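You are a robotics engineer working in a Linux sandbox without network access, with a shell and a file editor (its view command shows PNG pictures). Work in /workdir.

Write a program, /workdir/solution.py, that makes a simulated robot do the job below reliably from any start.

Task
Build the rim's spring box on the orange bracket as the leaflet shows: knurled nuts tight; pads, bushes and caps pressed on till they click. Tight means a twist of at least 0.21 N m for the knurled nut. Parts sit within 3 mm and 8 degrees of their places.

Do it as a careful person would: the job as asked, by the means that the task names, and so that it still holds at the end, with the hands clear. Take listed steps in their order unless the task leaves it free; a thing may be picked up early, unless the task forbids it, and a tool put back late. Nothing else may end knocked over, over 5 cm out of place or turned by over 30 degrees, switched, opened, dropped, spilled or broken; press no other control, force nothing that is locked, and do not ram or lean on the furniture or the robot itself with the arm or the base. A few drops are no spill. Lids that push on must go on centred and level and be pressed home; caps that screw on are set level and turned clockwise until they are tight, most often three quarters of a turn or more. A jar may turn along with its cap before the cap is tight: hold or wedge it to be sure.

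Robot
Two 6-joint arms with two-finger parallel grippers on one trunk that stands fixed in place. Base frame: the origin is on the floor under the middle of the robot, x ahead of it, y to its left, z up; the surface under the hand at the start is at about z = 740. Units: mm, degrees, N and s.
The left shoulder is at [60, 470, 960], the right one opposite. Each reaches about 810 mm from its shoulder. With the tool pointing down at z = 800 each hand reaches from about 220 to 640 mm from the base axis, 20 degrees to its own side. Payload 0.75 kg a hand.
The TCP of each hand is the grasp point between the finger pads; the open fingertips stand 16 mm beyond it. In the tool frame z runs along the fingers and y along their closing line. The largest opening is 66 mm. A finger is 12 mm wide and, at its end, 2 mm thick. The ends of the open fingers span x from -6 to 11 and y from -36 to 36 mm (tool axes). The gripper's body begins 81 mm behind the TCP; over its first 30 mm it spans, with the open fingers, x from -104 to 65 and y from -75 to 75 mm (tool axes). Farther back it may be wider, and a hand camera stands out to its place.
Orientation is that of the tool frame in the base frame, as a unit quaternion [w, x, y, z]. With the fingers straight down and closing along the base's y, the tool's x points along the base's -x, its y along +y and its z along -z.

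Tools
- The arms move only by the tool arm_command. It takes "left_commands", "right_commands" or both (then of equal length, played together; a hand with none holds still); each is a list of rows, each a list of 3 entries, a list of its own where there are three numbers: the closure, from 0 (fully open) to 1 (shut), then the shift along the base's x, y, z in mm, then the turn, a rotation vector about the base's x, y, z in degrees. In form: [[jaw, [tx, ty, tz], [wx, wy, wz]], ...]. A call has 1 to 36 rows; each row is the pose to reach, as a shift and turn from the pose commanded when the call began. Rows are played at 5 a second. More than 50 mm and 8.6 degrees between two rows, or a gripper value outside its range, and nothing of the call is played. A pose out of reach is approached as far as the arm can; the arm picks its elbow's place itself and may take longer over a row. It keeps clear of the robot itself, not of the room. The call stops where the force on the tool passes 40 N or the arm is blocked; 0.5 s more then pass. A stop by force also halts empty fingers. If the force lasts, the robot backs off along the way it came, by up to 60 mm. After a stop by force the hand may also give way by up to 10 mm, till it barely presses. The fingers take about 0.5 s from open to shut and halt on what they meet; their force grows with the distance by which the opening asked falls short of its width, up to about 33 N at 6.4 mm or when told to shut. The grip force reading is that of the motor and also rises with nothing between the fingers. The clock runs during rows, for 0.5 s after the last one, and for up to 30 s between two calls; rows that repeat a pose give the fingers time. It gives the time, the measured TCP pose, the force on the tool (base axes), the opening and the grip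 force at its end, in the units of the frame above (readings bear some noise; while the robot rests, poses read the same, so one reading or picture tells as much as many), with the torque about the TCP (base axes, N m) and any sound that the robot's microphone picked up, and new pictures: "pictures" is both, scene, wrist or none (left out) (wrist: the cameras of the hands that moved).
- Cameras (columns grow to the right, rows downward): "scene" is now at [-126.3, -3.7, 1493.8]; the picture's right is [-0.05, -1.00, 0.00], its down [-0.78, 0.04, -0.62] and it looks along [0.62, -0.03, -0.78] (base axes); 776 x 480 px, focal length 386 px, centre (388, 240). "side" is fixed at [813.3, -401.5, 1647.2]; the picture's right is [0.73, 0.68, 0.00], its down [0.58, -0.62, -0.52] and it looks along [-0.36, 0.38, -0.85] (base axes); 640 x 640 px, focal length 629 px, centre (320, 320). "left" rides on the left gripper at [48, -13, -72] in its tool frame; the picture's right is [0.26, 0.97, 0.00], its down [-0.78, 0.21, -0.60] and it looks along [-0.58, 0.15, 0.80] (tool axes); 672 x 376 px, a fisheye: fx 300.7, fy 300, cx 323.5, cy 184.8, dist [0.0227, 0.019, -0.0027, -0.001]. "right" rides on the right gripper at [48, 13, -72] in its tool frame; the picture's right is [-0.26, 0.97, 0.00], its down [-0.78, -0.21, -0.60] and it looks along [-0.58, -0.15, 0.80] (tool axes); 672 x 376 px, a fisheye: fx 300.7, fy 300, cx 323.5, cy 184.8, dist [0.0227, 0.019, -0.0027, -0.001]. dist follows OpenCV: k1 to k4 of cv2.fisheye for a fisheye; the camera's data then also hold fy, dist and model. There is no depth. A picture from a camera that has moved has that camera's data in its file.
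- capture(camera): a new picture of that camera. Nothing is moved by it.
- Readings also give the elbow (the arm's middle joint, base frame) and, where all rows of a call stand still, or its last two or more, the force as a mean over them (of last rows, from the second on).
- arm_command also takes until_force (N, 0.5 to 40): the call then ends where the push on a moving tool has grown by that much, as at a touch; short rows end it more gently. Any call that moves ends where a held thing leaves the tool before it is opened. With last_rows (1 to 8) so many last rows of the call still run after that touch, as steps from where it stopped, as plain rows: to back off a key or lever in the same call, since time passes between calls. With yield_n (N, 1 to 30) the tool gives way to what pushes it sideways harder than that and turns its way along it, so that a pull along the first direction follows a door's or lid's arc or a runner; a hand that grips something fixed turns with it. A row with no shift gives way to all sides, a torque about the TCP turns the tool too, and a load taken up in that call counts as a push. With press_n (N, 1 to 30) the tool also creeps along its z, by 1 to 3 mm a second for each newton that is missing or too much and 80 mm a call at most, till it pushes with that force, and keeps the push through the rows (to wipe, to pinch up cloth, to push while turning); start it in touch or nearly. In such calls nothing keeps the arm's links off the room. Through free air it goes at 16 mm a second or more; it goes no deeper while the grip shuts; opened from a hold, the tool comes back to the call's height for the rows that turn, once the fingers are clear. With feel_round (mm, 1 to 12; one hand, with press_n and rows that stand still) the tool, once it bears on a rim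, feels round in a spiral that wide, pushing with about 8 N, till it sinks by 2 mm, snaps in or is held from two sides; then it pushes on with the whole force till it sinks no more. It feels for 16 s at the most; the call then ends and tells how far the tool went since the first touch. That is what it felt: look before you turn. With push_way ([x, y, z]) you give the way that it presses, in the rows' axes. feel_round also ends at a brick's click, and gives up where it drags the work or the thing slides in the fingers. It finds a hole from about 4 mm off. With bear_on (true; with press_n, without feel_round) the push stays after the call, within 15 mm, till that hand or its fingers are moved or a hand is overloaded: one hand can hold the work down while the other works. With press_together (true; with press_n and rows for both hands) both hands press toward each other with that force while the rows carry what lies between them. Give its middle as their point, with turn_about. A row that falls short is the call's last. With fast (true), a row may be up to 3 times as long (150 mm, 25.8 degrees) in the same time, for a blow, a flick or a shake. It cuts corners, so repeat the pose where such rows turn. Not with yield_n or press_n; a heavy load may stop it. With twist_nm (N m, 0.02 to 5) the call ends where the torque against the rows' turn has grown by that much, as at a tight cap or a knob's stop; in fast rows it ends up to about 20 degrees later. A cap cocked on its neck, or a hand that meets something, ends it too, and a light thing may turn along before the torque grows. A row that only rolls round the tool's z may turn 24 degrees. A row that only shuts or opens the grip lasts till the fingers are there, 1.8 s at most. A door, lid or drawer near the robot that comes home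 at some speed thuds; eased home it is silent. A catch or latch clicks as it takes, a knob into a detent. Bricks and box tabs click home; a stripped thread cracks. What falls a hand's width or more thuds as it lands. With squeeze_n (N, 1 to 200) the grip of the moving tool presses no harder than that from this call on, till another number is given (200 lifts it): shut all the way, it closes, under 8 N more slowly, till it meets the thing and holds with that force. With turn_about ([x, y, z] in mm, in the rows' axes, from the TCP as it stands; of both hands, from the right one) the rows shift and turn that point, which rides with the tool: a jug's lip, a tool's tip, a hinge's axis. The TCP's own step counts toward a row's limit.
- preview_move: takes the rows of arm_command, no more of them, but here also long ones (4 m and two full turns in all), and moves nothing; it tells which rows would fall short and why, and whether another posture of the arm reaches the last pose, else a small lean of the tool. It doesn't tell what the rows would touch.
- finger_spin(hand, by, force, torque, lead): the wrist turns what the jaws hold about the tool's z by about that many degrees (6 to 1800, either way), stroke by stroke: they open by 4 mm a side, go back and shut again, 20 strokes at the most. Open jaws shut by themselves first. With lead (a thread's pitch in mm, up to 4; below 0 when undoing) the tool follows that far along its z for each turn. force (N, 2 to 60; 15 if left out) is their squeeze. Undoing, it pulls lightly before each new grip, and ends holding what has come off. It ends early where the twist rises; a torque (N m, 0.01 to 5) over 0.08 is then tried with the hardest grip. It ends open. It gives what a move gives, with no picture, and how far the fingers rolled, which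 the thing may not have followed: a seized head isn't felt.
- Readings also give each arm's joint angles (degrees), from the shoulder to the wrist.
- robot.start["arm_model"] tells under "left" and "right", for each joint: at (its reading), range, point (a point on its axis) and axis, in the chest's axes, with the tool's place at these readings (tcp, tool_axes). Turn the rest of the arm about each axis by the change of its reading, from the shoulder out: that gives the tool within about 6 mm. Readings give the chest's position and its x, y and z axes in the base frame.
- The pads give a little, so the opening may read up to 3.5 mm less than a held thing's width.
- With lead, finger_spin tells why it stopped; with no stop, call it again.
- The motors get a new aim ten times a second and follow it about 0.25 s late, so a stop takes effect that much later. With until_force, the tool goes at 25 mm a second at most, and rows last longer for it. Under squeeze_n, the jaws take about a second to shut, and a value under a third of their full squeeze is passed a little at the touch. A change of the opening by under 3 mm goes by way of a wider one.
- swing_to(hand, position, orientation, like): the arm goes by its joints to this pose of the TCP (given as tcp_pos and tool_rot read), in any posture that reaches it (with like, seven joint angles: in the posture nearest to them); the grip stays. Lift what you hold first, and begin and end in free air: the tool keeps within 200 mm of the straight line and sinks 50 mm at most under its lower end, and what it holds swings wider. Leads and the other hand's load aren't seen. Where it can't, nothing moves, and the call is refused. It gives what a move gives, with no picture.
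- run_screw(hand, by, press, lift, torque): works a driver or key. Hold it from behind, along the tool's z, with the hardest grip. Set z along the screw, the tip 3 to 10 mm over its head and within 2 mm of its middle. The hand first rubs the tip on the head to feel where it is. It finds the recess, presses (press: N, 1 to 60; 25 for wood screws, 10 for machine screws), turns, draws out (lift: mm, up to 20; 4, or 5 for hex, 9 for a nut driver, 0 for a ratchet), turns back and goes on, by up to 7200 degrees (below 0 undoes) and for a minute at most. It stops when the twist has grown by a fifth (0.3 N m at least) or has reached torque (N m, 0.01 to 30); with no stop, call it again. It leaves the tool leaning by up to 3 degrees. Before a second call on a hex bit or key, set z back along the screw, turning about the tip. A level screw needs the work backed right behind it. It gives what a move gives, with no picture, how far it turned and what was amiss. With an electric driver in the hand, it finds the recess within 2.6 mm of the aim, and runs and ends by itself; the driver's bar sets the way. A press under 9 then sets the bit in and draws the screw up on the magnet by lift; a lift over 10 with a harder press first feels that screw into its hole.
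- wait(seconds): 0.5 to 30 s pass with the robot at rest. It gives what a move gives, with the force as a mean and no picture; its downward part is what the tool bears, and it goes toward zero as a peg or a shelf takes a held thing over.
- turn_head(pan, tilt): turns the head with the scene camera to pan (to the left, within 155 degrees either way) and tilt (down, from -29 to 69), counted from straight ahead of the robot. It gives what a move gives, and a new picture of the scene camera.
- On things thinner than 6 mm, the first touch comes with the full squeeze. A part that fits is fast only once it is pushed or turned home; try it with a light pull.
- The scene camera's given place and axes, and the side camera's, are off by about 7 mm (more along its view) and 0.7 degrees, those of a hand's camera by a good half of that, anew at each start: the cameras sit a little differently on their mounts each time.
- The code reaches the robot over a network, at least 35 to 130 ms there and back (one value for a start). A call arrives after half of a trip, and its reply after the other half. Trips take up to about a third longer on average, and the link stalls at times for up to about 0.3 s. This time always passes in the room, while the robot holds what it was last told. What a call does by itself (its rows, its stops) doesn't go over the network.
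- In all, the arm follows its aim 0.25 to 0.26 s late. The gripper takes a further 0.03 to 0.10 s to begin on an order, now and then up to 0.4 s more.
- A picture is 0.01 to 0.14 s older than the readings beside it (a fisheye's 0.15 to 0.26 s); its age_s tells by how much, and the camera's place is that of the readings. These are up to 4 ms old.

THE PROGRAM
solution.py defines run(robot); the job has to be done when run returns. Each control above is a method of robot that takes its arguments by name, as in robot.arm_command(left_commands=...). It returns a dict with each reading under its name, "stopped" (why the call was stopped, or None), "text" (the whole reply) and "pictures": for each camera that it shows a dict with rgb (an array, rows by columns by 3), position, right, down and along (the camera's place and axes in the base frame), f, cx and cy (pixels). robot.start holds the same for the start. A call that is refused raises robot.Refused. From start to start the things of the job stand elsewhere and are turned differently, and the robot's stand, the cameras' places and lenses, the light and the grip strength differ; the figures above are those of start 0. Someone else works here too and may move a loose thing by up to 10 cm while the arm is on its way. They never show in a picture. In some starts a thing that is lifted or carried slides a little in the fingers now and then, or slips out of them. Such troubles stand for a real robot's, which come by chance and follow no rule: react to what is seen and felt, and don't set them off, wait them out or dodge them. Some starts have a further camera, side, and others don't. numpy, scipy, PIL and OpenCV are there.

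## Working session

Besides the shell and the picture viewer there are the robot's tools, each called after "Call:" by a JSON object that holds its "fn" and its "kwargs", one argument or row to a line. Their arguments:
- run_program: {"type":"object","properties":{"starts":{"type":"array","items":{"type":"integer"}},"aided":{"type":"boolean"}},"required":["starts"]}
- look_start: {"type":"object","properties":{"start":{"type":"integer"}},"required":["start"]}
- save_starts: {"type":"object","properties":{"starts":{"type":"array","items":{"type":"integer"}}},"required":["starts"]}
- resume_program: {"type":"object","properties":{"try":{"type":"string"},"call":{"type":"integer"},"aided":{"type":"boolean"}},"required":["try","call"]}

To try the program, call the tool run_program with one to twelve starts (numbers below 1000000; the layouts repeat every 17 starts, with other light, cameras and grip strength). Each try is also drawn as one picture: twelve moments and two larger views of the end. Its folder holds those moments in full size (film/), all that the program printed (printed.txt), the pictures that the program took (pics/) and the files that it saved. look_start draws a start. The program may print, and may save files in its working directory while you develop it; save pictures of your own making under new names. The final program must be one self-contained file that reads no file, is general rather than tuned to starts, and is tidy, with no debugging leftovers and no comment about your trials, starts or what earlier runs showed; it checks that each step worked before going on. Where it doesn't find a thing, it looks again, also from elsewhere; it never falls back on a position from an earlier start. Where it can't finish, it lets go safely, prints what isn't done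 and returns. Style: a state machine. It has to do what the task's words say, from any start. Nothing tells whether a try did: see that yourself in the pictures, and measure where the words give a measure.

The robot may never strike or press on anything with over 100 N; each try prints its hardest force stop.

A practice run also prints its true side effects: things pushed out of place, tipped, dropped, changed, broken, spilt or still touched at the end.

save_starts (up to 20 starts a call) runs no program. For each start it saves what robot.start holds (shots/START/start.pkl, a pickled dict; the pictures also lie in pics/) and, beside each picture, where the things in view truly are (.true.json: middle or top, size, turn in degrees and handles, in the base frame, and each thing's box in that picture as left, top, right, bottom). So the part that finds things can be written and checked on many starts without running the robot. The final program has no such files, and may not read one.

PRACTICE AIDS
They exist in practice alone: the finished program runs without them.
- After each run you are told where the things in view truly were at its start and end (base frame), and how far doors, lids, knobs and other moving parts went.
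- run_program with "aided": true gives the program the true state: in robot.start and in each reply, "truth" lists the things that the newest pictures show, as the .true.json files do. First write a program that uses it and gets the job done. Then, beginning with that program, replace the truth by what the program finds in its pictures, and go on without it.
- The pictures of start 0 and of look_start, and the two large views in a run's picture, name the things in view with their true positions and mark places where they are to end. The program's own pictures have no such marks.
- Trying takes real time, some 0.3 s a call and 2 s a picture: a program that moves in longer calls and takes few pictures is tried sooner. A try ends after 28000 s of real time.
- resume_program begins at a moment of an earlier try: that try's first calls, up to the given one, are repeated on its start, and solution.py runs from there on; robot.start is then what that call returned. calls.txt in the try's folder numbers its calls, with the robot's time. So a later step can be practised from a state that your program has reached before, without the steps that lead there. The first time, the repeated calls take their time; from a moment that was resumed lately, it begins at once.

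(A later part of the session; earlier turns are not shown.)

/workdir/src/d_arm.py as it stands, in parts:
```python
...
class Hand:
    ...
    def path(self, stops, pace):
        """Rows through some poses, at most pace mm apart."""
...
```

```bash
cd /workdir && cat src/e_world.py src/f_plans.py
```

```text
from d_arm import *  #dev

# ----------------------------------------------------------------------------
# Where things are
# ----------------------------------------------------------------------------

class Part:
    """A small part: the site that it lies on or is fitted to, and its pose there."""

    def __init__(self, name, site, pose):
        self.name, self.kind, self.site, self.pose = name, KINDS[name], site, pose


def top_view(picture, paint, height, cell):
    """Likeness to a paint on a level grid over the table, and the grid's x and y."""
    xs, ys = np.arange(190, 860, cell), np.arange(-540, 541, cell)
    grid = np.stack(np.meshgrid(xs, ys, [TABLE_Z + height], indexing='ij'), -1)[:, :, 0]
    pixels = picture.project(carry(inv(picture.told), grid))
    return sample(picture.likeness(paint), pixels) * np.float32(picture.shows(pixels)), grid


def find_slab(picture, slab, taken):
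    """Best place for a site's base plate in the head's picture, away from the plates already taken."""
    cell, border = 4, 14
    corners = np.array([end for edge in slab.edges for end in edge[:2]])
    low, high = corners.min(0), corners.max(0)
    view, grid = top_view(picture, slab.paint, high[2], cell)
    for other in taken:
        flat = carry(inv(other.pose), grid) * [1, 1, 0] + UP
        view[other.distance(flat) < 8] = 0
    span = np.arange(-42, 43) * cell
    patch = np.stack(np.meshgrid(span, span, [1.0], indexing='ij'), -1)[:, :, 0]
    best = (-np.inf, None)
    for angle in range(-60, 61, 3):
        local = patch @ rot(z=angle)
        outside = np.maximum(low - local, local - high)[..., :2].max(-1)
        inner, ring = outside < 0, (outside > 2) & (outside < border)
        score = cv2.filter2D(view, -1, np.float32(inner / inner.sum() - ring / ring.sum()),
                             borderType=cv2.BORDER_CONSTANT)
        peak = np.unravel_index(np.argmax(score), score.shape)
        if score[peak] > best[0]:
            best = (score[peak], frame((*grid[peak][:2], TABLE_Z), rot(z=angle)))
    return best


class World:
    """The sites (bracket, rocker, trays, rack) as the head sees them, and the parts on them."""

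    def __init__(self, link):
        self.link = link
        self.gains = grey_gains(link.latest['pictures']['scene']['rgb'])
        self.places = {}
        self.parts = [Part(name, kind.tray, slot) for name, kind in KINDS.items() for slot in kind.slots]

    def solids(self, site, without=None):
        solids = list(SITE_SHAPES[site])
        for part in self.parts:
            if part.site == site and part is not without:
                solids += placed(part.kind.solids, part.pose)
        return solids

    def around(self, site, without=None):
        """Everything that stands on the table, in one site's frame."""
        back = inv(self.places[site])
        return [solid for name, place in self.places.items()
                for solid in placed(self.solids(name, without), back @ place)] + placed(ROOM, back)

    def head_picture(self, pan=0.0, tilt=48.0):
        self.link.call('turn_head', pan=pan, tilt=tilt)
        return Picture(self.link.call('capture', camera='scene')['pictures']['scene'], self.gains)

    def survey(self, picture):
        """Find the sites in a picture of the head's; gives those that are missing."""
        taken, missing = [], []
        for site in SITE_SHAPES:
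            shape = self.solids(site)
            if not shape:
                continue
            score, place = find_slab(picture, shape[0], taken)
            if score < 0.3:
                missing.append(site)
                continue
            fit = Fit(picture, shape, inv(picture.told) @ place, (6, 6, 0, 0, 0, 4),
                      reaches=(4, 3, 2), step=4.0)
            self.places[site] = picture.told @ fit.pose
            taken += placed(shape[:1], self.places[site])
            log('survey', site, self.places[site][:2, 3], round(heading(self.places[site]), 1), round(score, 2), round(fit.share, 2))  #dev
        keep('survey', picture, [(self.solids(s), inv(picture.told) @ p) for s, p in self.places.items() if self.solids(s)])  #dev
        return missing

    def bearing(self, hand, site):
        if site not in hand.bearings:
            hand.bearings[site] = Bearing(shifted(self.places[site], hand.offset), hand.skew)
        return hand.bearings[site]

    def sight(self, hand, site, picture, doubt=4.0):
        """Fit a site to a hand's picture and learn from it; gives the site's pose in the camera's frame.

        doubt is how far (mm) the site may be from where the hand expects it.
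        """
        bearing, read = self.bearing(hand, site), hand.pose
        solids = self.solids(site)
        hiders = hand.in_view()
        expected = hand.mount @ inv(bearing.local(read))
        for doubt in (doubt, max(30.0, doubt)):
            steps = np.linspace(-doubt, doubt, 2 * int(np.ceil(doubt / 2.5)) + 1)
            turns = (0,) if doubt < 10 else (-9, -6, -3, 0, 3, 6, 9)
            moves = [frame((x, y, 0), rot(z=a)) for a in turns for x in steps for y in steps]
            guess, _ = best_guess(picture, solids, expected, moves, hiders, step=6.0)
            tilt = 0.7 if doubt < 10 else 3.0
            fit = Fit(picture, solids, guess, (4 + tilt, 4 + tilt, 2 + 2 * tilt, tilt, tilt, 2), hiders,
                      reaches=(8, 5, 3, 3) if doubt < 10 else (16, 12, 8, 5, 3, 3))
            if fit.share > 0.5 and fit.count > 40:
                break
        else:
            log('sight failed', site, fit.share, fit.count, keep('lost ' + site, picture, [(solids, fit.pose, hiders)], expected=expected))  #dev
            return None
        log('  sight', site, untwist(inv(expected) @ fit.pose), 'share', round(fit.share, 2), fit.count, 'spread', fit.spread.round(2).tolist(), keep(site, picture, [(solids, fit.pose, hiders)], read=read, mount=hand.mount, gap=hand.gap))  #dev
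        bearing.learn(read, inv(fit.pose) @ hand.mount)
        hand.skew = bearing.skew
        return fit.pose


def grid(*halves, steps=(1.5, 1.5, 1.5, 3.0, 3.0, 3.0)):
    """Moves that cover so much to each side along and about x, y and z."""
    spans = [np.linspace(-half, half, 2 * int(np.ceil(half / step)) + 1) for half, step in zip(halves, steps)]
    return [twist(v) for v in np.stack(np.meshgrid(*spans), -1).reshape(-1, 6)]


def find_part(picture, part, pivot, guess, hiders, doubt, slack):
    """Fit a part to a picture; gives its pose in the camera's frame, and the fit.

    pivot is a frame on the part; doubt (how far to search) and slack go by its axes.
    """
    solids = placed(part.kind.solids, inv(pivot))
    step = 1.0 if len(solids) < 5 else 2.0
    start, _ = best_guess(picture, solids, guess @ pivot, grid(*doubt), hiders, step=1.5 * step, gap=2.5)
    fit = Fit(picture, solids, guess @ pivot, slack, hiders, reaches=(6, 4, 3, 3), step=step, start=start)
    log('  part', part.name, untwist(inv(guess @ pivot) @ fit.pose), 'share', round(fit.share, 2), fit.count, keep(part.name, picture, [(solids, fit.pose, hiders)], guess=guess, pivot=pivot))  #dev
    return fit.pose @ inv(pivot), fit
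from e_world import *  #dev

# ----------------------------------------------------------------------------
# Planning
# ----------------------------------------------------------------------------

EASY_STRETCH = 585.0


def footprint(slab, step=12.0):
    """Points round the edge of a base plate."""
    return np.vstack([a + np.outer(np.linspace(0, 1, 2 + int(length(b - a) / step)), b - a)
                      for a, b, _, _ in slab.edges if a[2] == b[2] > 0])


def slide_path(world, goal):
    """Places of the bracket from where it stands to goal (x, y, heading), keeping off the trays."""
    start = world.places['bracket']
    first = np.array([start[0, 3], start[1, 3], heading(start)])
    others = [solid for site, place in world.places.items() if site != 'bracket'
              for solid in placed(SITE_SHAPES[site][:1], place)]
    edge = footprint(SITE_SHAPES['bracket'][0]) * [1, 1, 0.5]
    changes = np.array([(0, y, a) for y in range(-39, 40, 3) for a in range(-21, 22, 3)], float)
    effort = ((changes[:, None] - changes) ** 2).sum(2) * 0.05
    count = max(2, int(abs(goal[0] - first[0]) / 15))
    straight = [first + (np.asarray(goal) - first) * (k + 1) / count for k in range(count)]
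    middle = len(changes) // 2
    cost, choices = np.where(np.arange(len(changes)) == middle, 0, np.inf), []
    for spot in straight:
        points = np.array([carry(standing(*(spot + change)), edge) for change in changes])
        total = cost + effort
        choices.append(total.argmin(1))
        cost = total.min(1) + np.maximum(25 - clearance(others, points), 0) ** 2 * 0.1
    index, path = middle, []
    for spot, choice in zip(straight[::-1], choices[::-1]):
        path.insert(0, standing(*(spot + changes[index])))
        index = choice[index]
    return path


def standing(x, y, turn):
    return frame((x, y, TABLE_Z), rot(z=turn))


def strain(hand, read):
    """Cost of a pose for the arm: infinite out of reach, least upright and in the middle of its range."""
    reach = stretch(hand.side, read)
    tilt = np.degrees(np.arccos(np.clip(-read[2, 2], -1, 1)))
    level = rot(*(unit(np.cross(read[:3, 2], -UP)) * tilt)) @ read[:3, :3]
    roll = abs(wrap(heading(level) + 180 - outward(hand.side, read[:3, 3])))
    if reach > FULL_STRETCH - 5 or roll > 140 or tilt > 62:
        return np.inf
    return (max(reach - 560, 0) / 10) ** 2 + roll * 0.03 + tilt * 0.25


def crowding(world, site, part, hand, tools):
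    """Cost of each of some tool poses for how near the gripper comes to other things."""
    body = gripper_points(hand.side, part.kind.width + 10)
    at_tips = body[:, 2] > TIP[2] - 8
    near = [solid for solid in world.around(site, part) if clearance([solid], tools[0][None, :3, 3]) < 170]
    points = np.array([carry(tool, body) for tool in tools])
    room = np.minimum(clearance(near, points[:, ~at_tips]), clearance(near, points[:, at_tips]) + 6)
    return np.maximum(9 - room, 0) * 3 + np.maximum(2 - room, 0) * 30


def best_approach(world, hand, site, part, seat, hold, rise=0.0):
    """The best turn about its own axis for a part that is to be at seat in some hold; and its cost."""
    bearing = world.bearing(hand, site)
    seats = [seat @ frame(R=rot(z=turn)) for turn in part.kind.turns]
    costs = np.array([max(strain(hand, bearing.read(s @ hold)),
                          strain(hand, bearing.read(shifted(s @ frame(rise * UP) @ hold, 10 * UP)))) for s in seats])
    reached = np.flatnonzero(np.isfinite(costs))
    if len(reached):
        costs[reached] += crowding(world, site, part, hand, [seats[k] @ hold for k in reached])
    return seats[np.argmin(costs)], costs.min()


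def choose_hold(world, hand, part, holds, seat=None, rise=0.0):
    """The hold that suits both where a part lies and its seat, and the part's pose turned to suit that."""
    options = []
    for hold, penalty in holds:
        turned, cost = best_approach(world, hand, part.site, part, part.pose, hold)
        cost += penalty
        if seat is not None and part.kind.turns[0]:
            cost += best_approach(world, hand, 'bracket', part, seat, hold, rise)[1]
        options.append((cost, hold, turned))
        if len(options) > 2 and options[-3][0] < min(options[-2][0], cost, 25):
            break
    cost, hold, turned = min(options, key=lambda option: option[0])
    log('hold', part.name, 'tool', rotvec((turned @ hold)[:3, :3] @ pointing(0).T), [round(o[0]) if o[0] < 1e4 else None for o in options])  #dev
    if cost > 200:
        raise Trouble(f'the {hand.side} hand cannot get at the {part.name}')
    return hold, turned
```

```bash
cd /workdir && cat src/g_job.py solution.py dev/hooks.py dev/show.py L; ls runs
```

```text
from f_plans import *  #dev

LEFT_SPOT = (295.0, 42.0, 0.0)
WORK_SPOT = (310.0, -5.0, 0.0)


class Job:
    def __init__(self, robot):
        self.link = Link(robot)
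        self.hands = {side: Hand(self.link, side) for side in SHOULDERS}
        self.world = World(self.link)

    def look(self, hand, site, doubt=4.0):
        picture = hand.photograph()
        seen = self.world.sight(hand, site, picture, doubt)
        if seen is None:
            raise Trouble(f'the {site} is not where it was')
        return picture, seen

    def survey(self):
        for hand in self.hands.values():
            hand.park()
        return self.world.survey(self.world.head_picture())

    def drag(self, goal):
        world = self.world
        place = world.places['bracket']
        options = []
        for side, way in (('left', 1), ('right', -1)):
            for lean in range(0, 50, 3):
                grip = tool_at((-50, 52 * way, 27), pointing(0, lean))
                if stretch(side, place @ grip) < EASY_STRETCH:
                    options.append((lean, side, way, grip))
                    break
        lean, side, way, grip = min(options, key=lambda option: option[0])
        hand = self.hands[side]
        log('drag', side, lean)  #dev
        hand.bearings.pop('bracket', None)
        bearing = world.bearing(hand, 'bracket')
        hand.opening = 36
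        hand.travel(bearing.read(shifted(grip, (-20, 0, 85))), within=10, short=10)
        self.look(hand, 'bracket', 30)
        hand.settle(bearing.read(shifted(grip, (0, 0, 35))), within=5, short=5)
        self.look(hand, 'bracket')
        hand.settle(bearing.read(grip), within=2.5, short=2.5)
        hand.jaws(0)
        log('gap', hand.gap)  #dev
        self.look(hand, 'bracket')
        hand.offset = bearing.place[:3, 3] - place[:3, 3]
        log('offset', hand.offset)  #dev
        body = gripper_points(side, 36)
        path = [p for p in slide_path(world, goal) if clearance(ROOM[1:], carry(p @ grip, body)) > 14]
        held = inv(bearing.place) @ hand.aim
        lead = np.array([-16.0, -7.0 * way, -2.5 * way])
        for want in path:
            tool = shifted(want, hand.offset) @ held
            hand.move(frame(tool[:3, 3] + [*lead[:2], 0], rot(z=lead[2]) @ tool[:3, :3]), pace=8)
            bearing.place = hand.pose @ inv(held)
            bearing.place = frame(bearing.place[:3, 3], rot(z=heading(bearing.place)))
            self.look(hand, 'bracket', 8)
            lag = np.r_[(tool - bearing.place @ held)[:2, 3], wrap(heading(want) - heading(bearing.place))]
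            lead = np.clip(lead + 0.45 * lag, (-35, -20, -10), (35, 20, 10))
            log('lag', want[:2, 3], lag, 'lead', lead)  #dev
        hand.move(hand.pose, pace=8)
        hand.jaws(36)
        hand.park()

    def get_bearing(self, hand, site, point):
        """Have a first look at a site from well above, if this hand has not seen it yet."""
        bearing = self.world.bearing(hand, site)
        if not bearing.known:
            target = carry(bearing.place, point)
            views = [tool_at(target + 100 * UP, pointing(outward(hand.side, target), lean)) for lean in (10, 25, 35)]
            view = next((v for v in views if stretch(hand.side, v) < FULL_STRETCH + 15), views[-1])
            hand.travel(hand.within_reach(view), within=25, short=25)
            self.look(hand, site, 30)
        return bearing

    def pick(self, hand, part, holds, seat=None, rise=0.0, width=None):
        world, site, width = self.world, part.site, width or part.kind.width
        hand.opening = width + 22
        bearing = self.get_bearing(hand, site, carry(part.pose @ holds[0][0], TIP))
        hold, part.pose = choose_hold(world, hand, part, holds, seat, rise)
        depth = max(carry(part.pose, [(0, 0, s.z1)])[0, 2] for s in part.kind.solids if isinstance(s, Round))
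        above = max(depth - carry(part.pose @ hold, TIP)[2], 12) + 16
        hand.travel(bearing.read(shifted(part.pose @ hold, above * UP)), within=6, short=6)
        picture, seen = self.look(hand, site, 8)
        if site != part.name:
            pivot = inv(part.pose) @ frame(carry(part.pose @ hold, TIP))
            hiders = hand.in_view() + placed(world.solids(site, part), seen)
            turn = 2.0 if abs(part.pose[2, 2]) < 0.5 else 0.0
            found, fit = find_part(picture, part, pivot, seen @ part.pose, hiders, (6, 6, 0, 0, 0, 0),
                                   (4, 4, 0.3, turn / 2, turn / 2, turn))
            if fit.share < 0.4:
                raise Trouble(f'the {part.name} is not where it was')
            part.pose = inv(seen) @ found
        hand.settle(bearing.read(part.pose @ hold), within=1.6, short=1.3)
        hand.jaws(0, rows=5, squeeze_n=30)
        log('gap', hand.gap, hand.reading('gripper_force'))  #dev
        if not -4 < hand.gap - width < 3 or hand.gap < 2:
            raise Trouble(f'the {part.name} was missed')
        lying, part.site, hand.load = part.pose, hand.side, part

        def take_over(tool):
            off = carry(inv(tool) @ lying @ hold, TIP) - TIP
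            part.pose = frame(off * [1, 0, 1]) @ inv(hold)
            log('  off', off)  #dev

        take_over(bearing.local(hand.pose))
        if site != part.name:
            picture, seen = self.look(hand, site)
            take_over(inv(seen) @ hand.mount)
            self.weigh_up(hand, picture, 0.3)

    def weigh_up(self, hand, picture, slip):
        """Measure how the part sits in the fingers; slip is how far it may have slid in them."""
        part = hand.load
        if hand.gap < part.kind.width - 4 or hand.gap < 2:
            raise Trouble(f'the {part.name} has left the fingers')
        pivot = inv(part.pose) @ frame(TIP - [0, 0, 4])
        long = part.name in ('rocker', 'pin')
        swing = 2 * slip if part.name == 'rocker' else 0
        found, fit = find_part(picture, part, pivot, hand.mount @ part.pose, hand.fingers_in_view(),
                               (1.5 + slip, 0, slip * (slip > 1), swing, 2 * slip * long, 0),
                               (1 + slip, 0.2 + swing / 5, slip, 0.3 + swing, slip + long, 0.3 + long))
        if fit.share > 0.35:
            part.pose = inv(hand.mount) @ found

    def tool_for(self, hand, seat, rise=0.0):
        """The tool's reading that has the held part so far along its axis from a seat."""
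        return self.world.bearing(hand, 'bracket').read(seat @ frame(rise * UP) @ inv(hand.load.pose))

    def off_seat(self, hand, seat):
        """Where the held part is in its seat's frame, by the readings."""
        return inv(seat) @ self.world.bearing(hand, 'bracket').local(hand.pose) @ hand.load.pose

    def view(self, hand, doubt=4.0, slip=0.3):
        picture, _ = self.look(hand, 'bracket', doubt)
        self.weigh_up(hand, picture, slip)

    def line_up(self, hand, seat, rise, within=0.7, nose=0.0):
        """Bring the held part to just before the place where it starts on its way to the seat."""
        world, part = self.world, hand.load
        bearing = world.bearing(hand, 'bracket')
        seat, cost = best_approach(world, hand, 'bracket', part, seat, inv(part.pose), rise)
        log('place', rotvec((seat @ inv(part.pose))[:3, :3] @ pointing(0).T), round(cost))  #dev
        out = np.sign(rise)
        hand.travel(shifted(self.tool_for(hand, seat, rise + 12 * out), 20 * UP), within=8, short=8)
        self.view(hand, 8 if bearing.known else 30, 2.0)
        for attempt in range(5):
            way = bearing.place[:3, :3] @ seat[:3, 2] * out
            hand.settle(self.tool_for(hand, seat, rise + 5 * out), within=within, short=2.0, way=way)
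            self.view(hand)
            off = self.off_seat(hand, seat)
            miss = carry(off, (0, 0, nose))
            log('line up', miss, rotvec(off[:3, :3]))  #dev
            if length(miss[:2]) < within * (1 + 0.2 * attempt):
                break
        return seat

    def feed(self, hand, seat, rise, pace=3.0):
        """Move the held part along its axis to so far from the seat; gives where it got to."""
        hand.move(self.tool_for(hand, seat, rise), pace=pace, rest=1)
        off = self.off_seat(hand, seat)
        log('feed', rise, off[:3, 3], rotvec(off[:3, :3]), hand.reading('force'))  #dev
        return off[2, 3]

    def let_go(self, hand, seat):
        part = hand.load
        hand.jaws(part.kind.width + 10, squeeze_n=200)
        part.site, part.pose, hand.load = 'bracket', seat, None

    def inspect(self, hand, part, lift=45):
        hand.move(shifted(hand.aim, lift * UP), rest=2)
        picture, seen = self.look(hand, 'bracket')
        hiders = hand.in_view() + placed(self.world.solids('bracket', part), seen)
        find_part(picture, part, frame(), seen @ part.pose, hiders, (1.5, 1.5, 6, 0, 0, 0), (1, 1, 4, 2, 2, 1))
import sys; sys.path.insert(0,'/workdir/src')
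from g_job import *
import traceback
RESUME=('011_start0','dragged',2)
STOP=8
def run(robot):
    try: go(robot)
    except Exception: log(traceback.format_exc())
def bring(j,spot):
    w=j.world
    for k in range(3):
        p=w.places['bracket']
        if length(p[:2,3]-spot[:2])<12 and abs(heading(p))<5: break
        j.drag(spot); j.survey()
    for h in j.hands.values(): h.bearings.pop('bracket',None)
def first(j,name): return [p for p in j.world.parts if p.name==name and p.site!='bracket'][0]
def press(j,h,seat,rise):
    clicks=j.link.clicks
    for d in (rise-3,-2,-6,-10,-16,-24):
        j.feed(h,seat,d,2.5)
        if j.link.clicks>clicks: return
    for n in (15,25):
        r=h.play([h.aim]*5,press_n=n); log('press',n,j.off_seat(h,seat)[:3,3],h.reading('force'),said(r)); h.aim=h.pose
        if j.link.clicks>clicks: return
def snap_on(j,side,name,xy,z,rise):
    h=j.hands[side]; part=first(j,name); seat=frame((*xy,z))
    j.pick(h,part,part.kind.holds,seat,rise)
    seat=j.line_up(h,seat,rise)
    press(j,h,seat,rise)
    j.view(h,4,2); log('at',untwist(j.off_seat(h,seat)))
    j.let_go(h,seat); j.inspect(h,part)
def start(j):
    for h in j.hands.values(): h.park()
    for h in j.hands.values(): h.calibrate()
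    j.survey()
def rocker(j):
    h=j.hands['left']; part=first(j,'rocker'); seat=frame((0,0,20))
    j.pick(h,part,part.kind.holds,seat,88)
    h.move(shifted(h.aim,60*UP),pace=8,rest=2); log('gap',h.gap)
    j.weigh_up(h,h.photograph(),4); j.weigh_up(h,h.photograph(),1)
    j.line_up(h,seat,88)
    for d in (84,78,60,36):
        j.feed(h,seat,d,4); j.view(h); log('at',untwist(j.off_seat(h,seat)))
    for d in (20,4,-4,-10):
        j.feed(h,seat,d,4); j.view(h); log('at',untwist(j.off_seat(h,seat)))
    j.let_go(h,seat); j.inspect(h,part,70)
STEPS=[start,lambda j:bring(j,LEFT_SPOT),
  lambda j:snap_on(j,'left','bush',CORNER_HOLES[0],0,4),lambda j:snap_on(j,'left','bush',CORNER_HOLES[1],0,4),
  lambda j:snap_on(j,'left','pad',PEGS[0],4,8),lambda j:snap_on(j,'left','pad',PEGS[1],4,8),
  lambda j:bring(j,WORK_SPOT),rocker]
def go(robot):
    j=restore(robot,*RESUME[:2]) if RESUME else Job(robot)
    j.link.clicks=0
    if RESUME and RESUME[1]=='dragged':
        j.hands['left'].bearings.pop('bracket',None)
    for k in range(RESUME[2] if RESUME else 0,min(STOP,len(STEPS))):
        log('==== STEP',k); STEPS[k](j); ckpt(j,k+1)
"""dev-only logging"""
import pickle, numpy as np, time
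np.set_printoptions(precision=1,suppress=True,linewidth=220)
N=[0]; LINK=[None]
def log(*a):
    t=LINK[0].latest['time'] if LINK[0] else 0
    with open('log.txt','a') as f: print(f'[{t:6.1f} #{LINK[0].calls if LINK[0] else 0}]',*a,file=f)
def keep(tag,picture,items,**more):
    N[0]+=1
    name=f'v{N[0]:03d}_{tag.replace(" ","_")}'
    pickle.dump(dict(data=picture.data,gains=picture.gains,items=items,**more),open(name+'.pkl','wb'))
    return name
def ckpt(job,tag):
    l=job.link; r,l.robot=l.robot,None; full=l.latest; l.latest={k:v for k,v in full.items() if k!='pictures'}
    pickle.dump(job,open(f'ck_{tag}.pkl','wb')); l.robot,l.latest=r,full
    log('CKPT',tag,'call',l.calls)
def restore(robot,run,tag):
    import glob
    job=pickle.load(open(glob.glob(f'/workdir/runs/{run}*/ck_{tag}.pkl')[0],'rb')); job.link.robot=robot; LINK[0]=job.link
    import c_kit
    for p in job.world.parts: p.kind=c_kit.KINDS[p.name]
    return job
def said(r):
    return ' | '.join(l for l in r['text'].split('\n') if not l.startswith(('left_','right_','chest','head ','time','left joints','right joints')))
"""show.py rundir cols scale [crop=x0,y0,x1,y1] [raw] ids... -> m.png"""
import sys,glob; sys.path.insert(0,'/workdir/dev')
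from viz import *
from e_world import *
run=glob.glob(f'/workdir/runs/{sys.argv[1]}*')[0]; cols=int(sys.argv[2]); sc=float(sys.argv[3]); ims=[]; crop=None; raw=False
for a in sys.argv[4:]:
    if a.startswith('crop='): crop=[int(v) for v in a[5:].split(',')]; continue
    if a=='raw': raw=True; continue
    if a=='over': raw=False; continue
    r=run
    if ':' in a: r=glob.glob(f'/workdir/runs/{a.split(":")[0]}*')[0]; a=a.split(':')[1]
    f=glob.glob(f'{r}/v{int(a):03d}_*.pkl')[0]; d=pickle.load(open(f,'rb'))
    pic=Picture(d['data'],d['gains']); S=max(sc,1)
    im=overlay(pic,[] if raw else d['items'],S)
    if pic.fisheye: im=im[::-1,::-1]
    if crop: im=im[int(crop[1]*S):int(crop[3]*S),int(crop[0]*S):int(crop[2]*S)]
    im=np.ascontiguousarray(im)
    if sc<1: im=cv2.resize(im,None,fx=sc,fy=sc,interpolation=cv2.INTER_AREA)
    cv2.putText(im,f.split('/')[-1][:-4],(4,14),0,0.45,(255,255,0),1); ims.append(im)
mont(ims,cols,flip=False)
#!/bin/bash
# L run [from-pattern] [grep -v pattern]
f=$(ls -d /workdir/runs/$1*|head -1)/log.txt
sed -n "/${2:-.}/,\$p" $f | sed 's/ spread \[[^]]*\]//; s/  */ /g; s/\[ /[/g; s/ \]/]/g' | grep -Ev "${3:-NOTHING}" | cut -c1-${W:-200}
002_start1
003_start0
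004_start0
005_start0
006_start0
007_start0
008_start0
008_start1
009_start0
009_start10
010_start0
011_start0
012_start0
```

```bash
cd /workdir && ./L 012 "STEP 2" | head -150; ls runs/012_start0
```

```text
[76.5 #68] ==== STEP 2
[79.9 #69] settle [1.9 -3.6 4.] [-0.9 0.4 -0.3]
[79.9 #70] sight left tray [-3.1 -5.5 -2.9 -1.1 -0.5 -0.9] share 0.97 548 v001_left_tray
[79.9 #70] hold bush tool [0. 0. -12.] [5, 7, 7]
[86.2 #71] settle [-4.1 4. -3.8] [0.5 0.6 -0.3]
[86.2 #72] sight left tray [-0. 0.2 1.5 0.3 0.3 0.3] share 0.96 446 v002_left_tray
[86.2 #72] part bush [0.3 0.2 -0.1 0. -0. 0.] share 1.0 95 v003_bush
[88.7 #73] settle [-0.4 -0.5 -0.2] [-0.2 0.3 -0.1]
[90.5 #74] gap 22.3 32.9
[90.5 #74] off [1.3 0.8 -0.7]
[90.5 #75] sight left tray [-0.5 0.4 0.2 0.3 -0.1 0.1] share 0.9 297 v004_left_tray
[90.5 #75] off [1.7 1. -0.5]
[90.5 #75] part bush [-1.4 -0. -0.1 0. -0. -0.] share 0.88 70 v005_bush
[90.5 #75] place [-0. 0. 78.] 5
[97.6 #76] settle [3. -0.4 -0.] [2.3 0.2 -0.1]
[97.6 #77] sight bracket [2.1 4. -1. 0.7 0.6 1.6] share 0.96 177 v006_bracket
[97.6 #77] part bush [0.1 -0.1 0.2 -0. -0.9 -0.] share 0.89 71 v007_bush
[100.7 #78] settle [-1.2 1. 0.] [-0. 0.2 0.1]
[102.7 #79] settle [-1.2 1. -1.1] [0.3 0.4 0.]
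[104.7 #80] settle [-0.1 0.1 -0.1] [-0.2 0. 0.]
[104.7 #81] sight bracket [1. -0.1 -0.2 0.1 -0.2 0.4] share 0.98 154 v008_bracket
[104.7 #81] part bush [-0. -0. -0. -0. -0. -0.] share 0.89 70 v009_bush
[104.7 #81] line up [-0.2 0.5 8.7] [0.2 0.3 -0.4]
[106.7 #82] feed 1 [-0.4 0.1 1.6] [0. 0. 0.1] [-2.3, 3.4, 2.7]
[107.9 #83] HEARD heard: snap {'heard': 'snap'}
[107.9 #83] feed -2 [-0.1 -0.3 -0.] [0.1 -0.1 0.1] [-2.8, 5.7, 5.9]
[107.9 #84] sight bracket [-0. 0.3 -0.1 -0. -0. -0.1] share 0.91 138 v010_bracket
[107.9 #84] part bush [0.1 -0. -0.2 -0. -0.7 -0.] share 0.82 65 v011_bush
[107.9 #84] at [-0.3 -0.3 0.3 0.1 -0.8 0.1]
[111.0 #87] sight bracket [-0.3 -0.3 0.5 -0.1 0.1 -0.1] share 0.96 231 v012_bracket
[111.0 #87] part bush [-0.1 -0. 0.1 0.1 -0.2 0.] share 0.92 87 v013_bush
[111.0 #87] CKPT 3 call 87
[111.0 #87] ==== STEP 3
[111.0 #87] hold bush tool [-0.3 -5. -6.] [7, 4, 19, 111]
[118.5 #88] settle [-1.1 -3.7 2.5] [0.2 1.9 -0.]
[118.5 #89] sight left tray [1.9 -0.5 -0.2 -0.2 -0.4 -0.1] share 0.94 442 v014_left_tray
[118.5 #89] part bush [0.4 0.1 -0. 0. -0. 0.] share 1.0 95 v015_bush
[121.0 #90] settle [0.1 1. 0.6] [-0.1 0.1 0.]
[122.8 #91] gap 22.4 32.7
[122.8 #91] off [1.4 -0.7 0.4]
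[122.8 #92] sight left tray [0.4 1.6 -0.2 0.2 -0.5 0.3] share 0.87 296 v016_left_tray
[122.8 #92] off [1.2 0.7 0.9]
[122.8 #92] part bush [-1.4 -0.1 -0.1 0. -0. -0.] share 0.89 70 v017_bush
[122.8 #92] place [-2.1 -4.7 -48.] 2
[128.4 #93] settle [1.7 3.1 -6.4] [0.8 0.2 -0.1]
[128.4 #94] sight bracket [0.2 3.3 1.2 0.4 0.4 -1.1] share 0.94 141 v018_bracket
[128.4 #94] part bush [-3.4 0.1 -2. -0. 0.1 -0.] share 0.38 31 v019_bush
[130.9 #95] settle [0.7 0.8 0.3] [-0.1 -0.1 0.1]
[132.9 #96] settle [0.7 -0.4 -0.4] [-0.2 -0.2 0.1]
[134.9 #97] settle [-1.3 -0.6 -0.7] [0.1 0.1 0.1]
[136.9 #98] settle [-0.2 0.7 0.2] [0.1 0.1 0.1]
[136.9 #99] sight bracket [-0.1 0. 0.2 0. 0. 0.2] share 0.91 169 v020_bracket
[136.9 #99] part bush [-0.1 0.1 -0. -0. 0. -0.] share 0.5 41 v021_bush
[136.9 #99] line up [-0.5 0.2 9.1] [0. 0.1 -0.1]
[138.9 #100] feed 1 [1.9 -0.4 6.] [-0. -0.3 -0.1] [-4.8, 8.4, 5.7]
[140.1 #101] feed -2 [3.5 -0.2 2.8] [-0.1 -0.6 -0.1] [0.1, 3.0, 4.7]
[141.3 #102] HEARD heard: snap {'heard': 'snap'}
[141.3 #102] feed -6 [3.8 0.5 1.7] [-0.1 -0.6 -0.1] [-4.6, 9.2, 9.5]
[141.3 #103] sight bracket [0.5 -0.1 -0.3 0. 0. -0.1] share 0.91 135 v022_bracket
[141.3 #103] part bush [3.1 -0.1 2.3 0. 0.3 0.] share 0.89 70 v023_bush
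[141.3 #103] at [0.6 0.2 -0.5 -0.1 -0.3 -0.]
[144.5 #106] sight bracket [-0.3 -0.2 0.3 -0.1 -0.1 0.] share 0.91 249 v024_bracket
[144.5 #106] part bush [0.4 0. -0.4 -0.2 0.2 0.] share 0.98 93 v025_bush
[144.5 #106] CKPT 4 call 106
[144.5 #106] ==== STEP 4
[144.5 #106] hold pad tool [0. -15. 0.] [15, 19, 13, 12, 15, 17]
[151.7 #107] settle [-0.2 -4.3 7.1] [-0.7 -1. -0.3]
[153.6 #108] settle [-3.7 1. -1.9] [0.4 0.7 0.2]
[153.6 #109] sight left tray [1.3 1.4 -0.3 0. -0.3 0.] share 0.87 296 v026_left_tray
[153.6 #109] part pad [-0.2 0.1 -0. -0. -0. 0.] share 1.0 64 v027_pad
[156.0 #110] settle [-1.1 0.1 -0.4] [0.1 0.2 0.1]
[157.8 #111] gap 20.8 33.1
[157.8 #111] off [0.2 1. -0.]
[157.8 #112] sight left tray [0.8 0.2 -0.1 0.2 0.2 0.2] share 0.89 216 v028_left_tray
[157.8 #112] off [-0.6 1. 0.1]
[157.8 #112] part pad [-0.2 -0.1 0. 0. -0. -0.] share 0.88 15 v029_pad
[157.8 #112] place [-19.6 -5.3 -148.9] 7
[165.1 #113] settle [3.5 1.5 -2.] [0.6 1.6 -0.1]
[165.1 #114] sight bracket [1.4 -2.7 1.5 -0.4 -0.2 0.3] share 0.73 298 v030_bracket
[165.1 #114] part pad [-0.6 -0.1 1.4 0. -0.2 -0.] share 1.0 19 v031_pad
[167.5 #115] settle [-1.5 1.1 -0.9] [-0. 0.1 -0.2]
[169.5 #116] settle [0.8 0.1 0.7] [-0.1 0. -0.1]
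[169.5 #117] sight bracket [0.5 -0.1 -0.1 -0.1 -0.1 0.3] share 0.73 244 v032_bracket
[169.5 #117] part pad [0. -0. 0. 0. -0. -0.] share 1.0 19 v033_pad
[169.5 #117] line up [-0.3 0.3 13.7] [-0.1 -0.1 -0.3]
[171.6 #118] feed 5 [-0.7 3.9 7.2] [0.9 0.2 0.1] [-0.6, 1.9, 2.8]
[173.0 #119] feed -2 [-0.8 4.3 7.2] [1.1 -0.1 0.4] [-3.5, 6.2, 12.8]
[174.2 #120] feed -6 [-0.8 4.6 7.1] [1. -0.2 0.4] [-4.2, 7.9, 18.2]
[175.4 #121] feed -10 [-1. 5. 7.1] [1.1 -0.2 0.4] [-6.8, 10.5, 23.2]
[176.8 #122] feed -16 [-0.9 5.9 7.] [1.4 -0.4 0.5] [-8.1, 13.9, 29.2]
[178.1 #123] Traceback (most recent call last):
 File "solution.py", line 7, in run
 try: go(robot)
 ~~^^^^^^^
 File "solution.py", line 57, in go
 log('==== STEP',k); STEPS[k](j); ckpt(j,k+1)
 ~~~~~~~~^^^
 File "solution.py", line 49, in <lambda>
 lambda j:snap_on(j,'left','pad',PEGS[0],4,8),lambda j:snap_on(j,'left','pad',PEGS[1],4,8),
 ~~~~~~~^^^^^^^^^^^^^^^^^^^^^^^^^^^^
 File "solution.py", line 29, in snap_on
 press(j,h,seat,rise)
 ~~~~~^^^^^^^^^^^^^^^
 File "solution.py", line 20, in press
 j.feed(h,seat,d,2.5)
 ~~~~~~^^^^^^^^^^^^^^
 File "/workdir/src/g_job.py", line 163, in feed
 hand.move(self.tool_for(hand, seat, rise), pace=pace, rest=1)
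 ~~~~~~~~~^^^^^^^^^^^^^^^^^^^^^^^^^^^^^^^^^^^^^^^^^^^^^^^^^^^^
 File "/workdir/src/d_arm.py", line 112, in move
 raise Trouble(f"the {self.side} arm was stopped: {reply['stopped']}")
d_arm.Trouble: the left arm was stopped: stopped in row 4 (left hand): the force on the tool passed its limit at 40 N (the readings are from after the stop); the commanded pose is now the measured one

calls.txt
ck_3.pkl
ck_4.pkl
film
film.png
log.txt
pics
printed.txt
solution.py
v001_left_tray.pkl
v002_left_tray.pkl
v003_bush.pkl
v004_left_tray.pkl
v005_bush.pkl
v006_bracket.pkl
v007_bush.pkl
v008_bracket.pkl
v009_bush.pkl
v010_bracket.pkl
v011_bush.pkl
v012_bracket.pkl
v013_bush.pkl
v014_left_tray.pkl
v015_bush.pkl
v016_left_tray.pkl
v017_bush.pkl
v018_bracket.pkl
v019_bush.pkl
v020_bracket.pkl
v021_bush.pkl
v022_bracket.pkl
v023_bush.pkl
v024_bracket.pkl
v025_bush.pkl
v026_left_tray.pkl
v027_pad.pkl
v028_left_tray.pkl
v029_pad.pkl
v030_bracket.pkl
v031_pad.pkl
v032_bracket.pkl
v033_pad.pkl
```

View /workdir/start0/pics/000_scene.png

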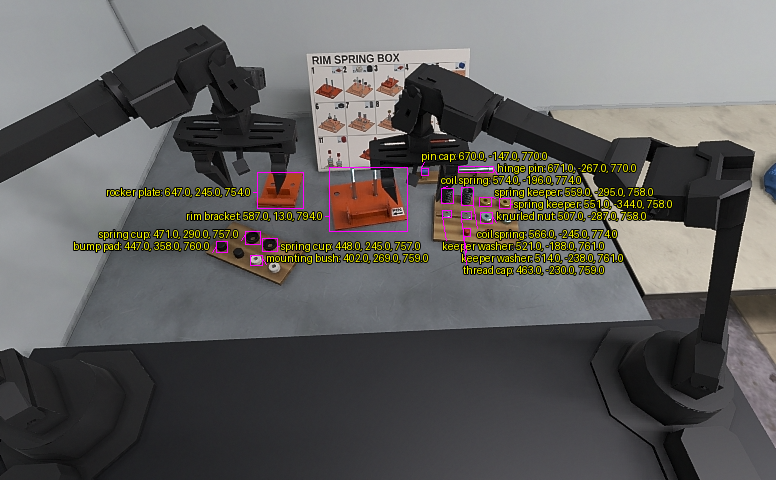

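```bash
cd /workdir && python3 dev/show.py 012 2 1.0 30 32 raw 32 over 33 && ls runs/012_start0/film && cat runs/012_start0/printed.txt | tail -20
```

```text
00_0s.png
01_13s.png
02_29s.png
03_40s.png
04_55s.png
05_67s.png
06_86s.png
07_105s.png
08_119s.png
09_137s.png
10_165s.png
11_178s.png
```

View /workdir/m.png

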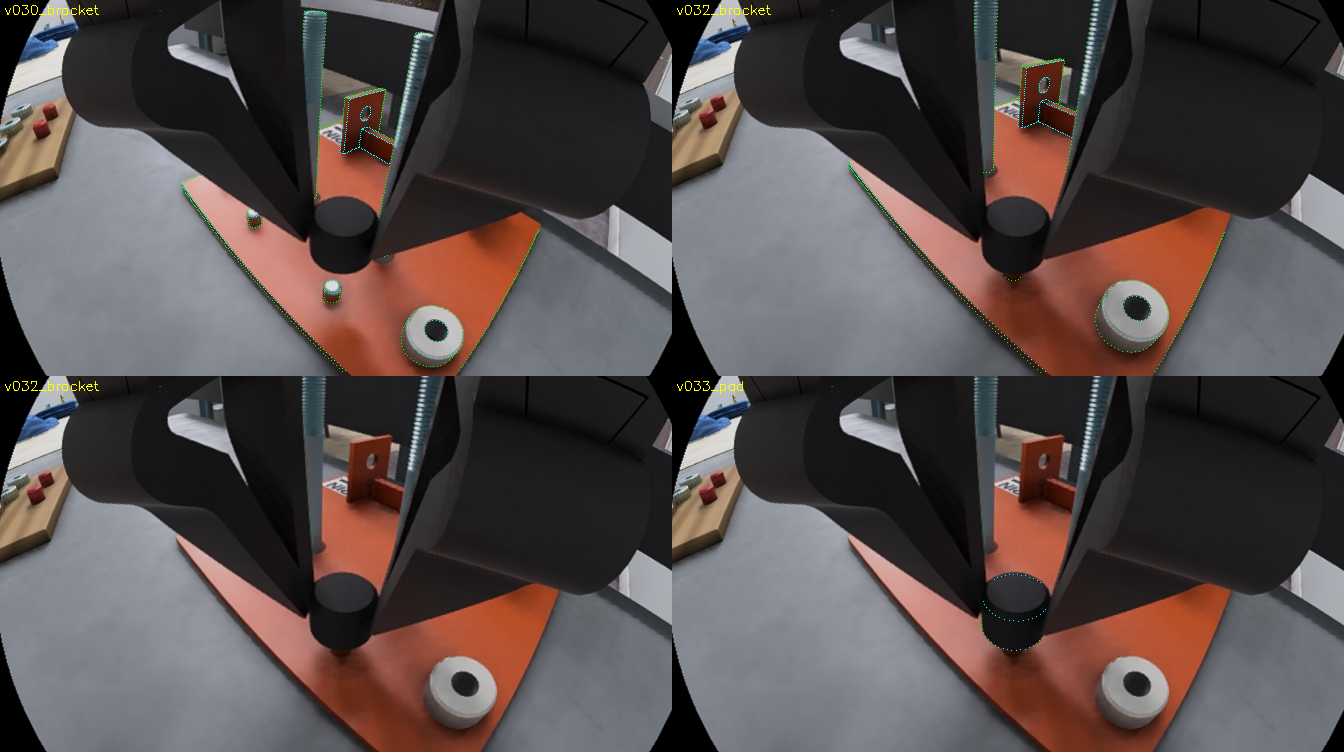

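View /workdir/runs/012_start0/film.png

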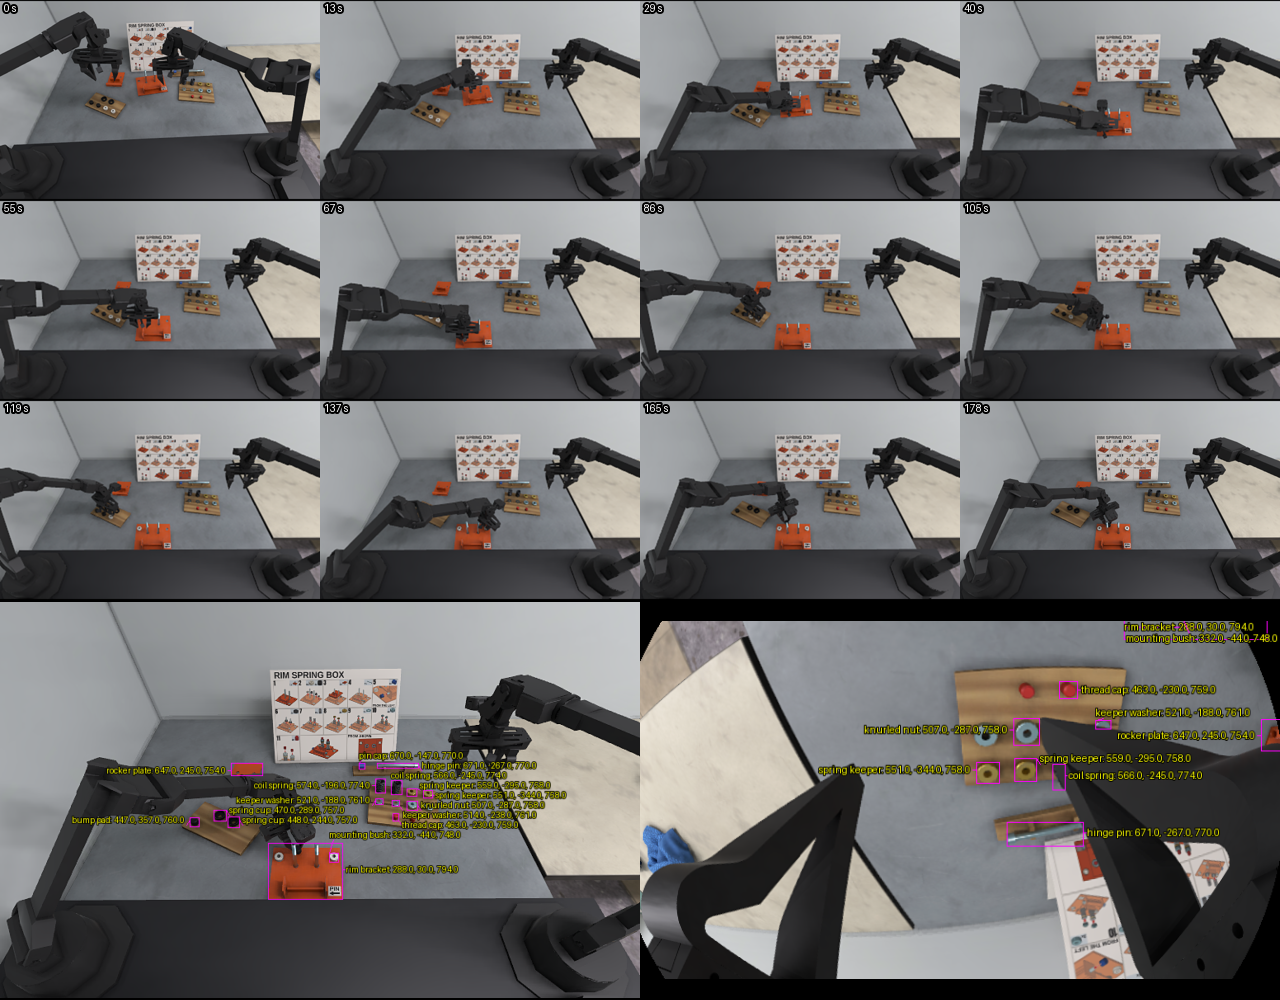

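```bash
cd /workdir && sed -n '108,125p' runs/012_start0/calls.txt | cut -c1-400; ls runs/012_start0/pics | tail -5; cat dev/kin.py; cat dev/viz.py; cat dev/lays.py; cat dev/t_hold.py
```

```text
108 153.6 s arm_command
109 153.7 s capture
110 156.0 s arm_command
111 157.8 s arm_command
112 157.9 s capture
113 165.1 s arm_command
114 165.1 s capture
115 167.5 s arm_command
116 169.5 s arm_command
117 169.6 s capture
118 171.6 s arm_command
119 173.0 s arm_command
120 174.2 s arm_command
121 175.4 s arm_command
122 176.8 s arm_command
123 178.1 s arm_command
134_left.png
137_left.json
137_left.png
140_left.json
140_left.png
import numpy as np, pickle
from base import *
SH={'left':np.array([60.,470,960]),'right':np.array([60.,-470,960])}
def model(start,h):
    return start['arm_model'][h]
def fk(m,q):
    R=np.eye(3);t=np.zeros(3)
    for i in range(7):
        a=np.array(m['axis'][i],float)
        if np.linalg.norm(a)<.5: continue
        Ri=rv(a/np.linalg.norm(a)*(q[i]-m['at'][i])); p=np.array(m['point'][i])
        t=t+R@(p-Ri@p); R=R@Ri
    return R@np.array(m['tcp'])+t+[0,0,960], R@np.array(m['tool_axes']).T
if __name__=='__main__':
    st=pickle.load(open('/workdir/shots/0/start.pkl','rb'))
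    for h in SH:
        m=model(st,h); P=np.array(m['point'])
        print(np.linalg.norm(P[3]-P[1]),np.linalg.norm(P[5]-P[3]),np.linalg.norm(m['tcp']-P[5]))
        print(fk(m,[0]*7)); print(fk(m,[0,0,0,90,0,0,0]))
        print(np.array(m['tool_axes']).T,Rq(st[h+'_tool_rot']))
    m=model(st,'right')
    print(fk(m,[37.2, 61.4, 0.0, 11.4, -16.8, 83.0, 34.9]),Rq([0.254, -0.006, 0.967, 0.004]))
    print(fk(m,[19.1, 2.3, 0.0, 98.2, 0.4, 80.3, 19.2]))
    # leaflet corners from scene + side
    def ray(c,u,v): 
        d=c['along']+c['right']*(u-c['cx'])/c['f']+c['down']*(v-c['cy'])/c['f']; return c['position'],d/np.linalg.norm(d)
    def tri(rs):
        A=sum(np.eye(3)-np.outer(d,d) for p,d in rs); b=sum((np.eye(3)-np.outer(d,d))@p for p,d in rs); return np.linalg.solve(A,b)
    sc,sd=st['pictures']['scene'],st['pictures']['side']
    p,d=ray(sd,331,567); print(p+d*(740-p[2])/d[2])
    p,d=ray(sc,318,171); print(p+d*(740-p[2])/d[2])
    print(tri([ray(sc,470,48),ray(sd,473,640)]))
import sys; sys.path.insert(0,'/workdir/src')
from b_vision import *
import pickle
from PIL import Image
np.set_printoptions(precision=2,suppress=True,linewidth=200)
def overlay(pic,items,sc=2,match=False):
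    im=cv2.resize(pic.data['rgb'],None,fx=sc,fy=sc,interpolation=cv2.INTER_CUBIC)
    for it in items:
        solids,pose=it[:2]; hid=it[2] if len(it)>2 else ()
        e=Edges(pic,solids,pose,hid,1.5)
        if not len(e.points): continue
        px,n=e.in_picture(pic,pose)
        for p,b in zip(px,e.bold):
            q=np.round((p+.5)*sc-.5).astype(int); im[q[1],q[0]:q[0]+1]=(0,255,0) if b else (0,255,255)
            if sc>=2: im[q[1]:q[1]+2,q[0]:q[0]+2]=(0,255,0) if b else (0,255,255)
    return im
def mont(ims,cols,name='/workdir/m.png',flip=True):
    if flip: ims=[i[::-1,::-1] for i in ims]
    h=max(i.shape[0] for i in ims);w=max(i.shape[1] for i in ims)
    W=np.zeros((h*((len(ims)+cols-1)//cols),w*cols,3),np.uint8)
    for k,i in enumerate(ims): W[(k//cols)*h:(k//cols)*h+i.shape[0],(k%cols)*w:(k%cols)*w+i.shape[1]]=i
    Image.fromarray(W).save(name)
def Tq(st,h):
    q=st[h+'_tool_rot']; return frame(st[h+'_tcp_pos'],Rotation.from_quat([q[1],q[2],q[3],q[0]]).as_matrix())
import sys,json,glob; sys.path.insert(0,'/workdir/src')
from f_plans import *
def truth_places(s):
    th={}
    for f in glob.glob(f'/workdir/shots/{s}/pics/*.true.json'):
        for t in json.load(open(f))['things']: th[(t['name'],tuple(t['centre']))]=t
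    by=lambda n:[t for k,t in th.items() if k[0]==n]
    P={}
    b=by('rim bracket')[0]; P['bracket']=standing(*b['centre'][:2],b['yaw']+90)
    b=by('rocker plate')[0]; P['rocker']=standing(*b['centre'][:2],b['yaw']+90)@frame((-5,0,0))
    c=by('spring cup'); P['left tray']=standing(*np.mean([t['centre'][:2] for t in c],0),c[0]['yaw']+90)@frame((-26,0,0))
    c=by('spring keeper'); P['right tray']=standing(*np.mean([t['centre'][:2] for t in c],0),c[0]['yaw']+90)@frame((-53.3,50,0))
    b=by('hinge pin')[0]; P['rack']=standing(*b['centre'][:2],b['yaw'])
    return P
def world(s):
    w=object.__new__(World); w.places=truth_places(s); w.rocker_fitted=False
    w.parts=[Part(name, kind.tray, slot) for name, kind in KINDS.items() for slot in kind.slots]
    return w
from lays import *
import f_plans, time
L=[]
f_plans.log=lambda *a:L.append(a)
class H:
    def __init__(s,side): s.side=side; s.bearings={}; s.offset=np.zeros(3); s.skew=np.eye(3)
for s in (1,2,4,6,9,13):
    w=world(s); w.places['bracket']=standing(310,-5,0); out=[]
    for name,side,seat,rise in [('rocker','left',frame((0,0,20)),88),('pin','right',frame((-50,-137.5,31.6),TO_LEFT),-52),('pin cap','right',None,0)]:
        part=[p for p in w.parts if p.name==name][-1]; h=H(side)
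        try: hold,_=choose_hold(w,h,part,part.kind.holds,seat,rise)
        except Trouble as e: out.append('FAIL')
        out.append(f"{name} {L[-1][3].round()} {min([c for c in L[-1][4] if c is not None],default=None)}")
        if name=='rocker': part.site,part.pose='bracket',seat
    print(s,' | '.join(out))
```

```bash
cd /workdir && cp solution.py dev/driver1.py && cat > solution.py <<'EOF'
import sys; sys.path.insert(0,'/workdir/src')
from g_job import *
def run(robot):
    def show(tag,r):
        print(tag,np.round(r['left_tcp_pos'],1),np.round(r['left_joint angles'],2),np.round(r['left_force'],1),np.round(r['left_torque'],2),flush=True)
    show('0',robot.start)
    print({k:type(v) for k,v in robot.start.items()})
    for k in range(6):
        show('down',robot.arm_command(left_commands=[[1,[0,0,-1.5],[0,0,0]]]))
    robot.capture(camera='left')
    for k in range(14):
        show('up',robot.arm_command(left_commands=[[1,[0,0,3],[0,0,0]]]))
    for k in range(12):
        show('down',robot.arm_command(left_commands=[[1,[0,0,-3],[0,0,0]]]))
    robot.capture(camera='left')
EOF
```

```text
(no output)
```

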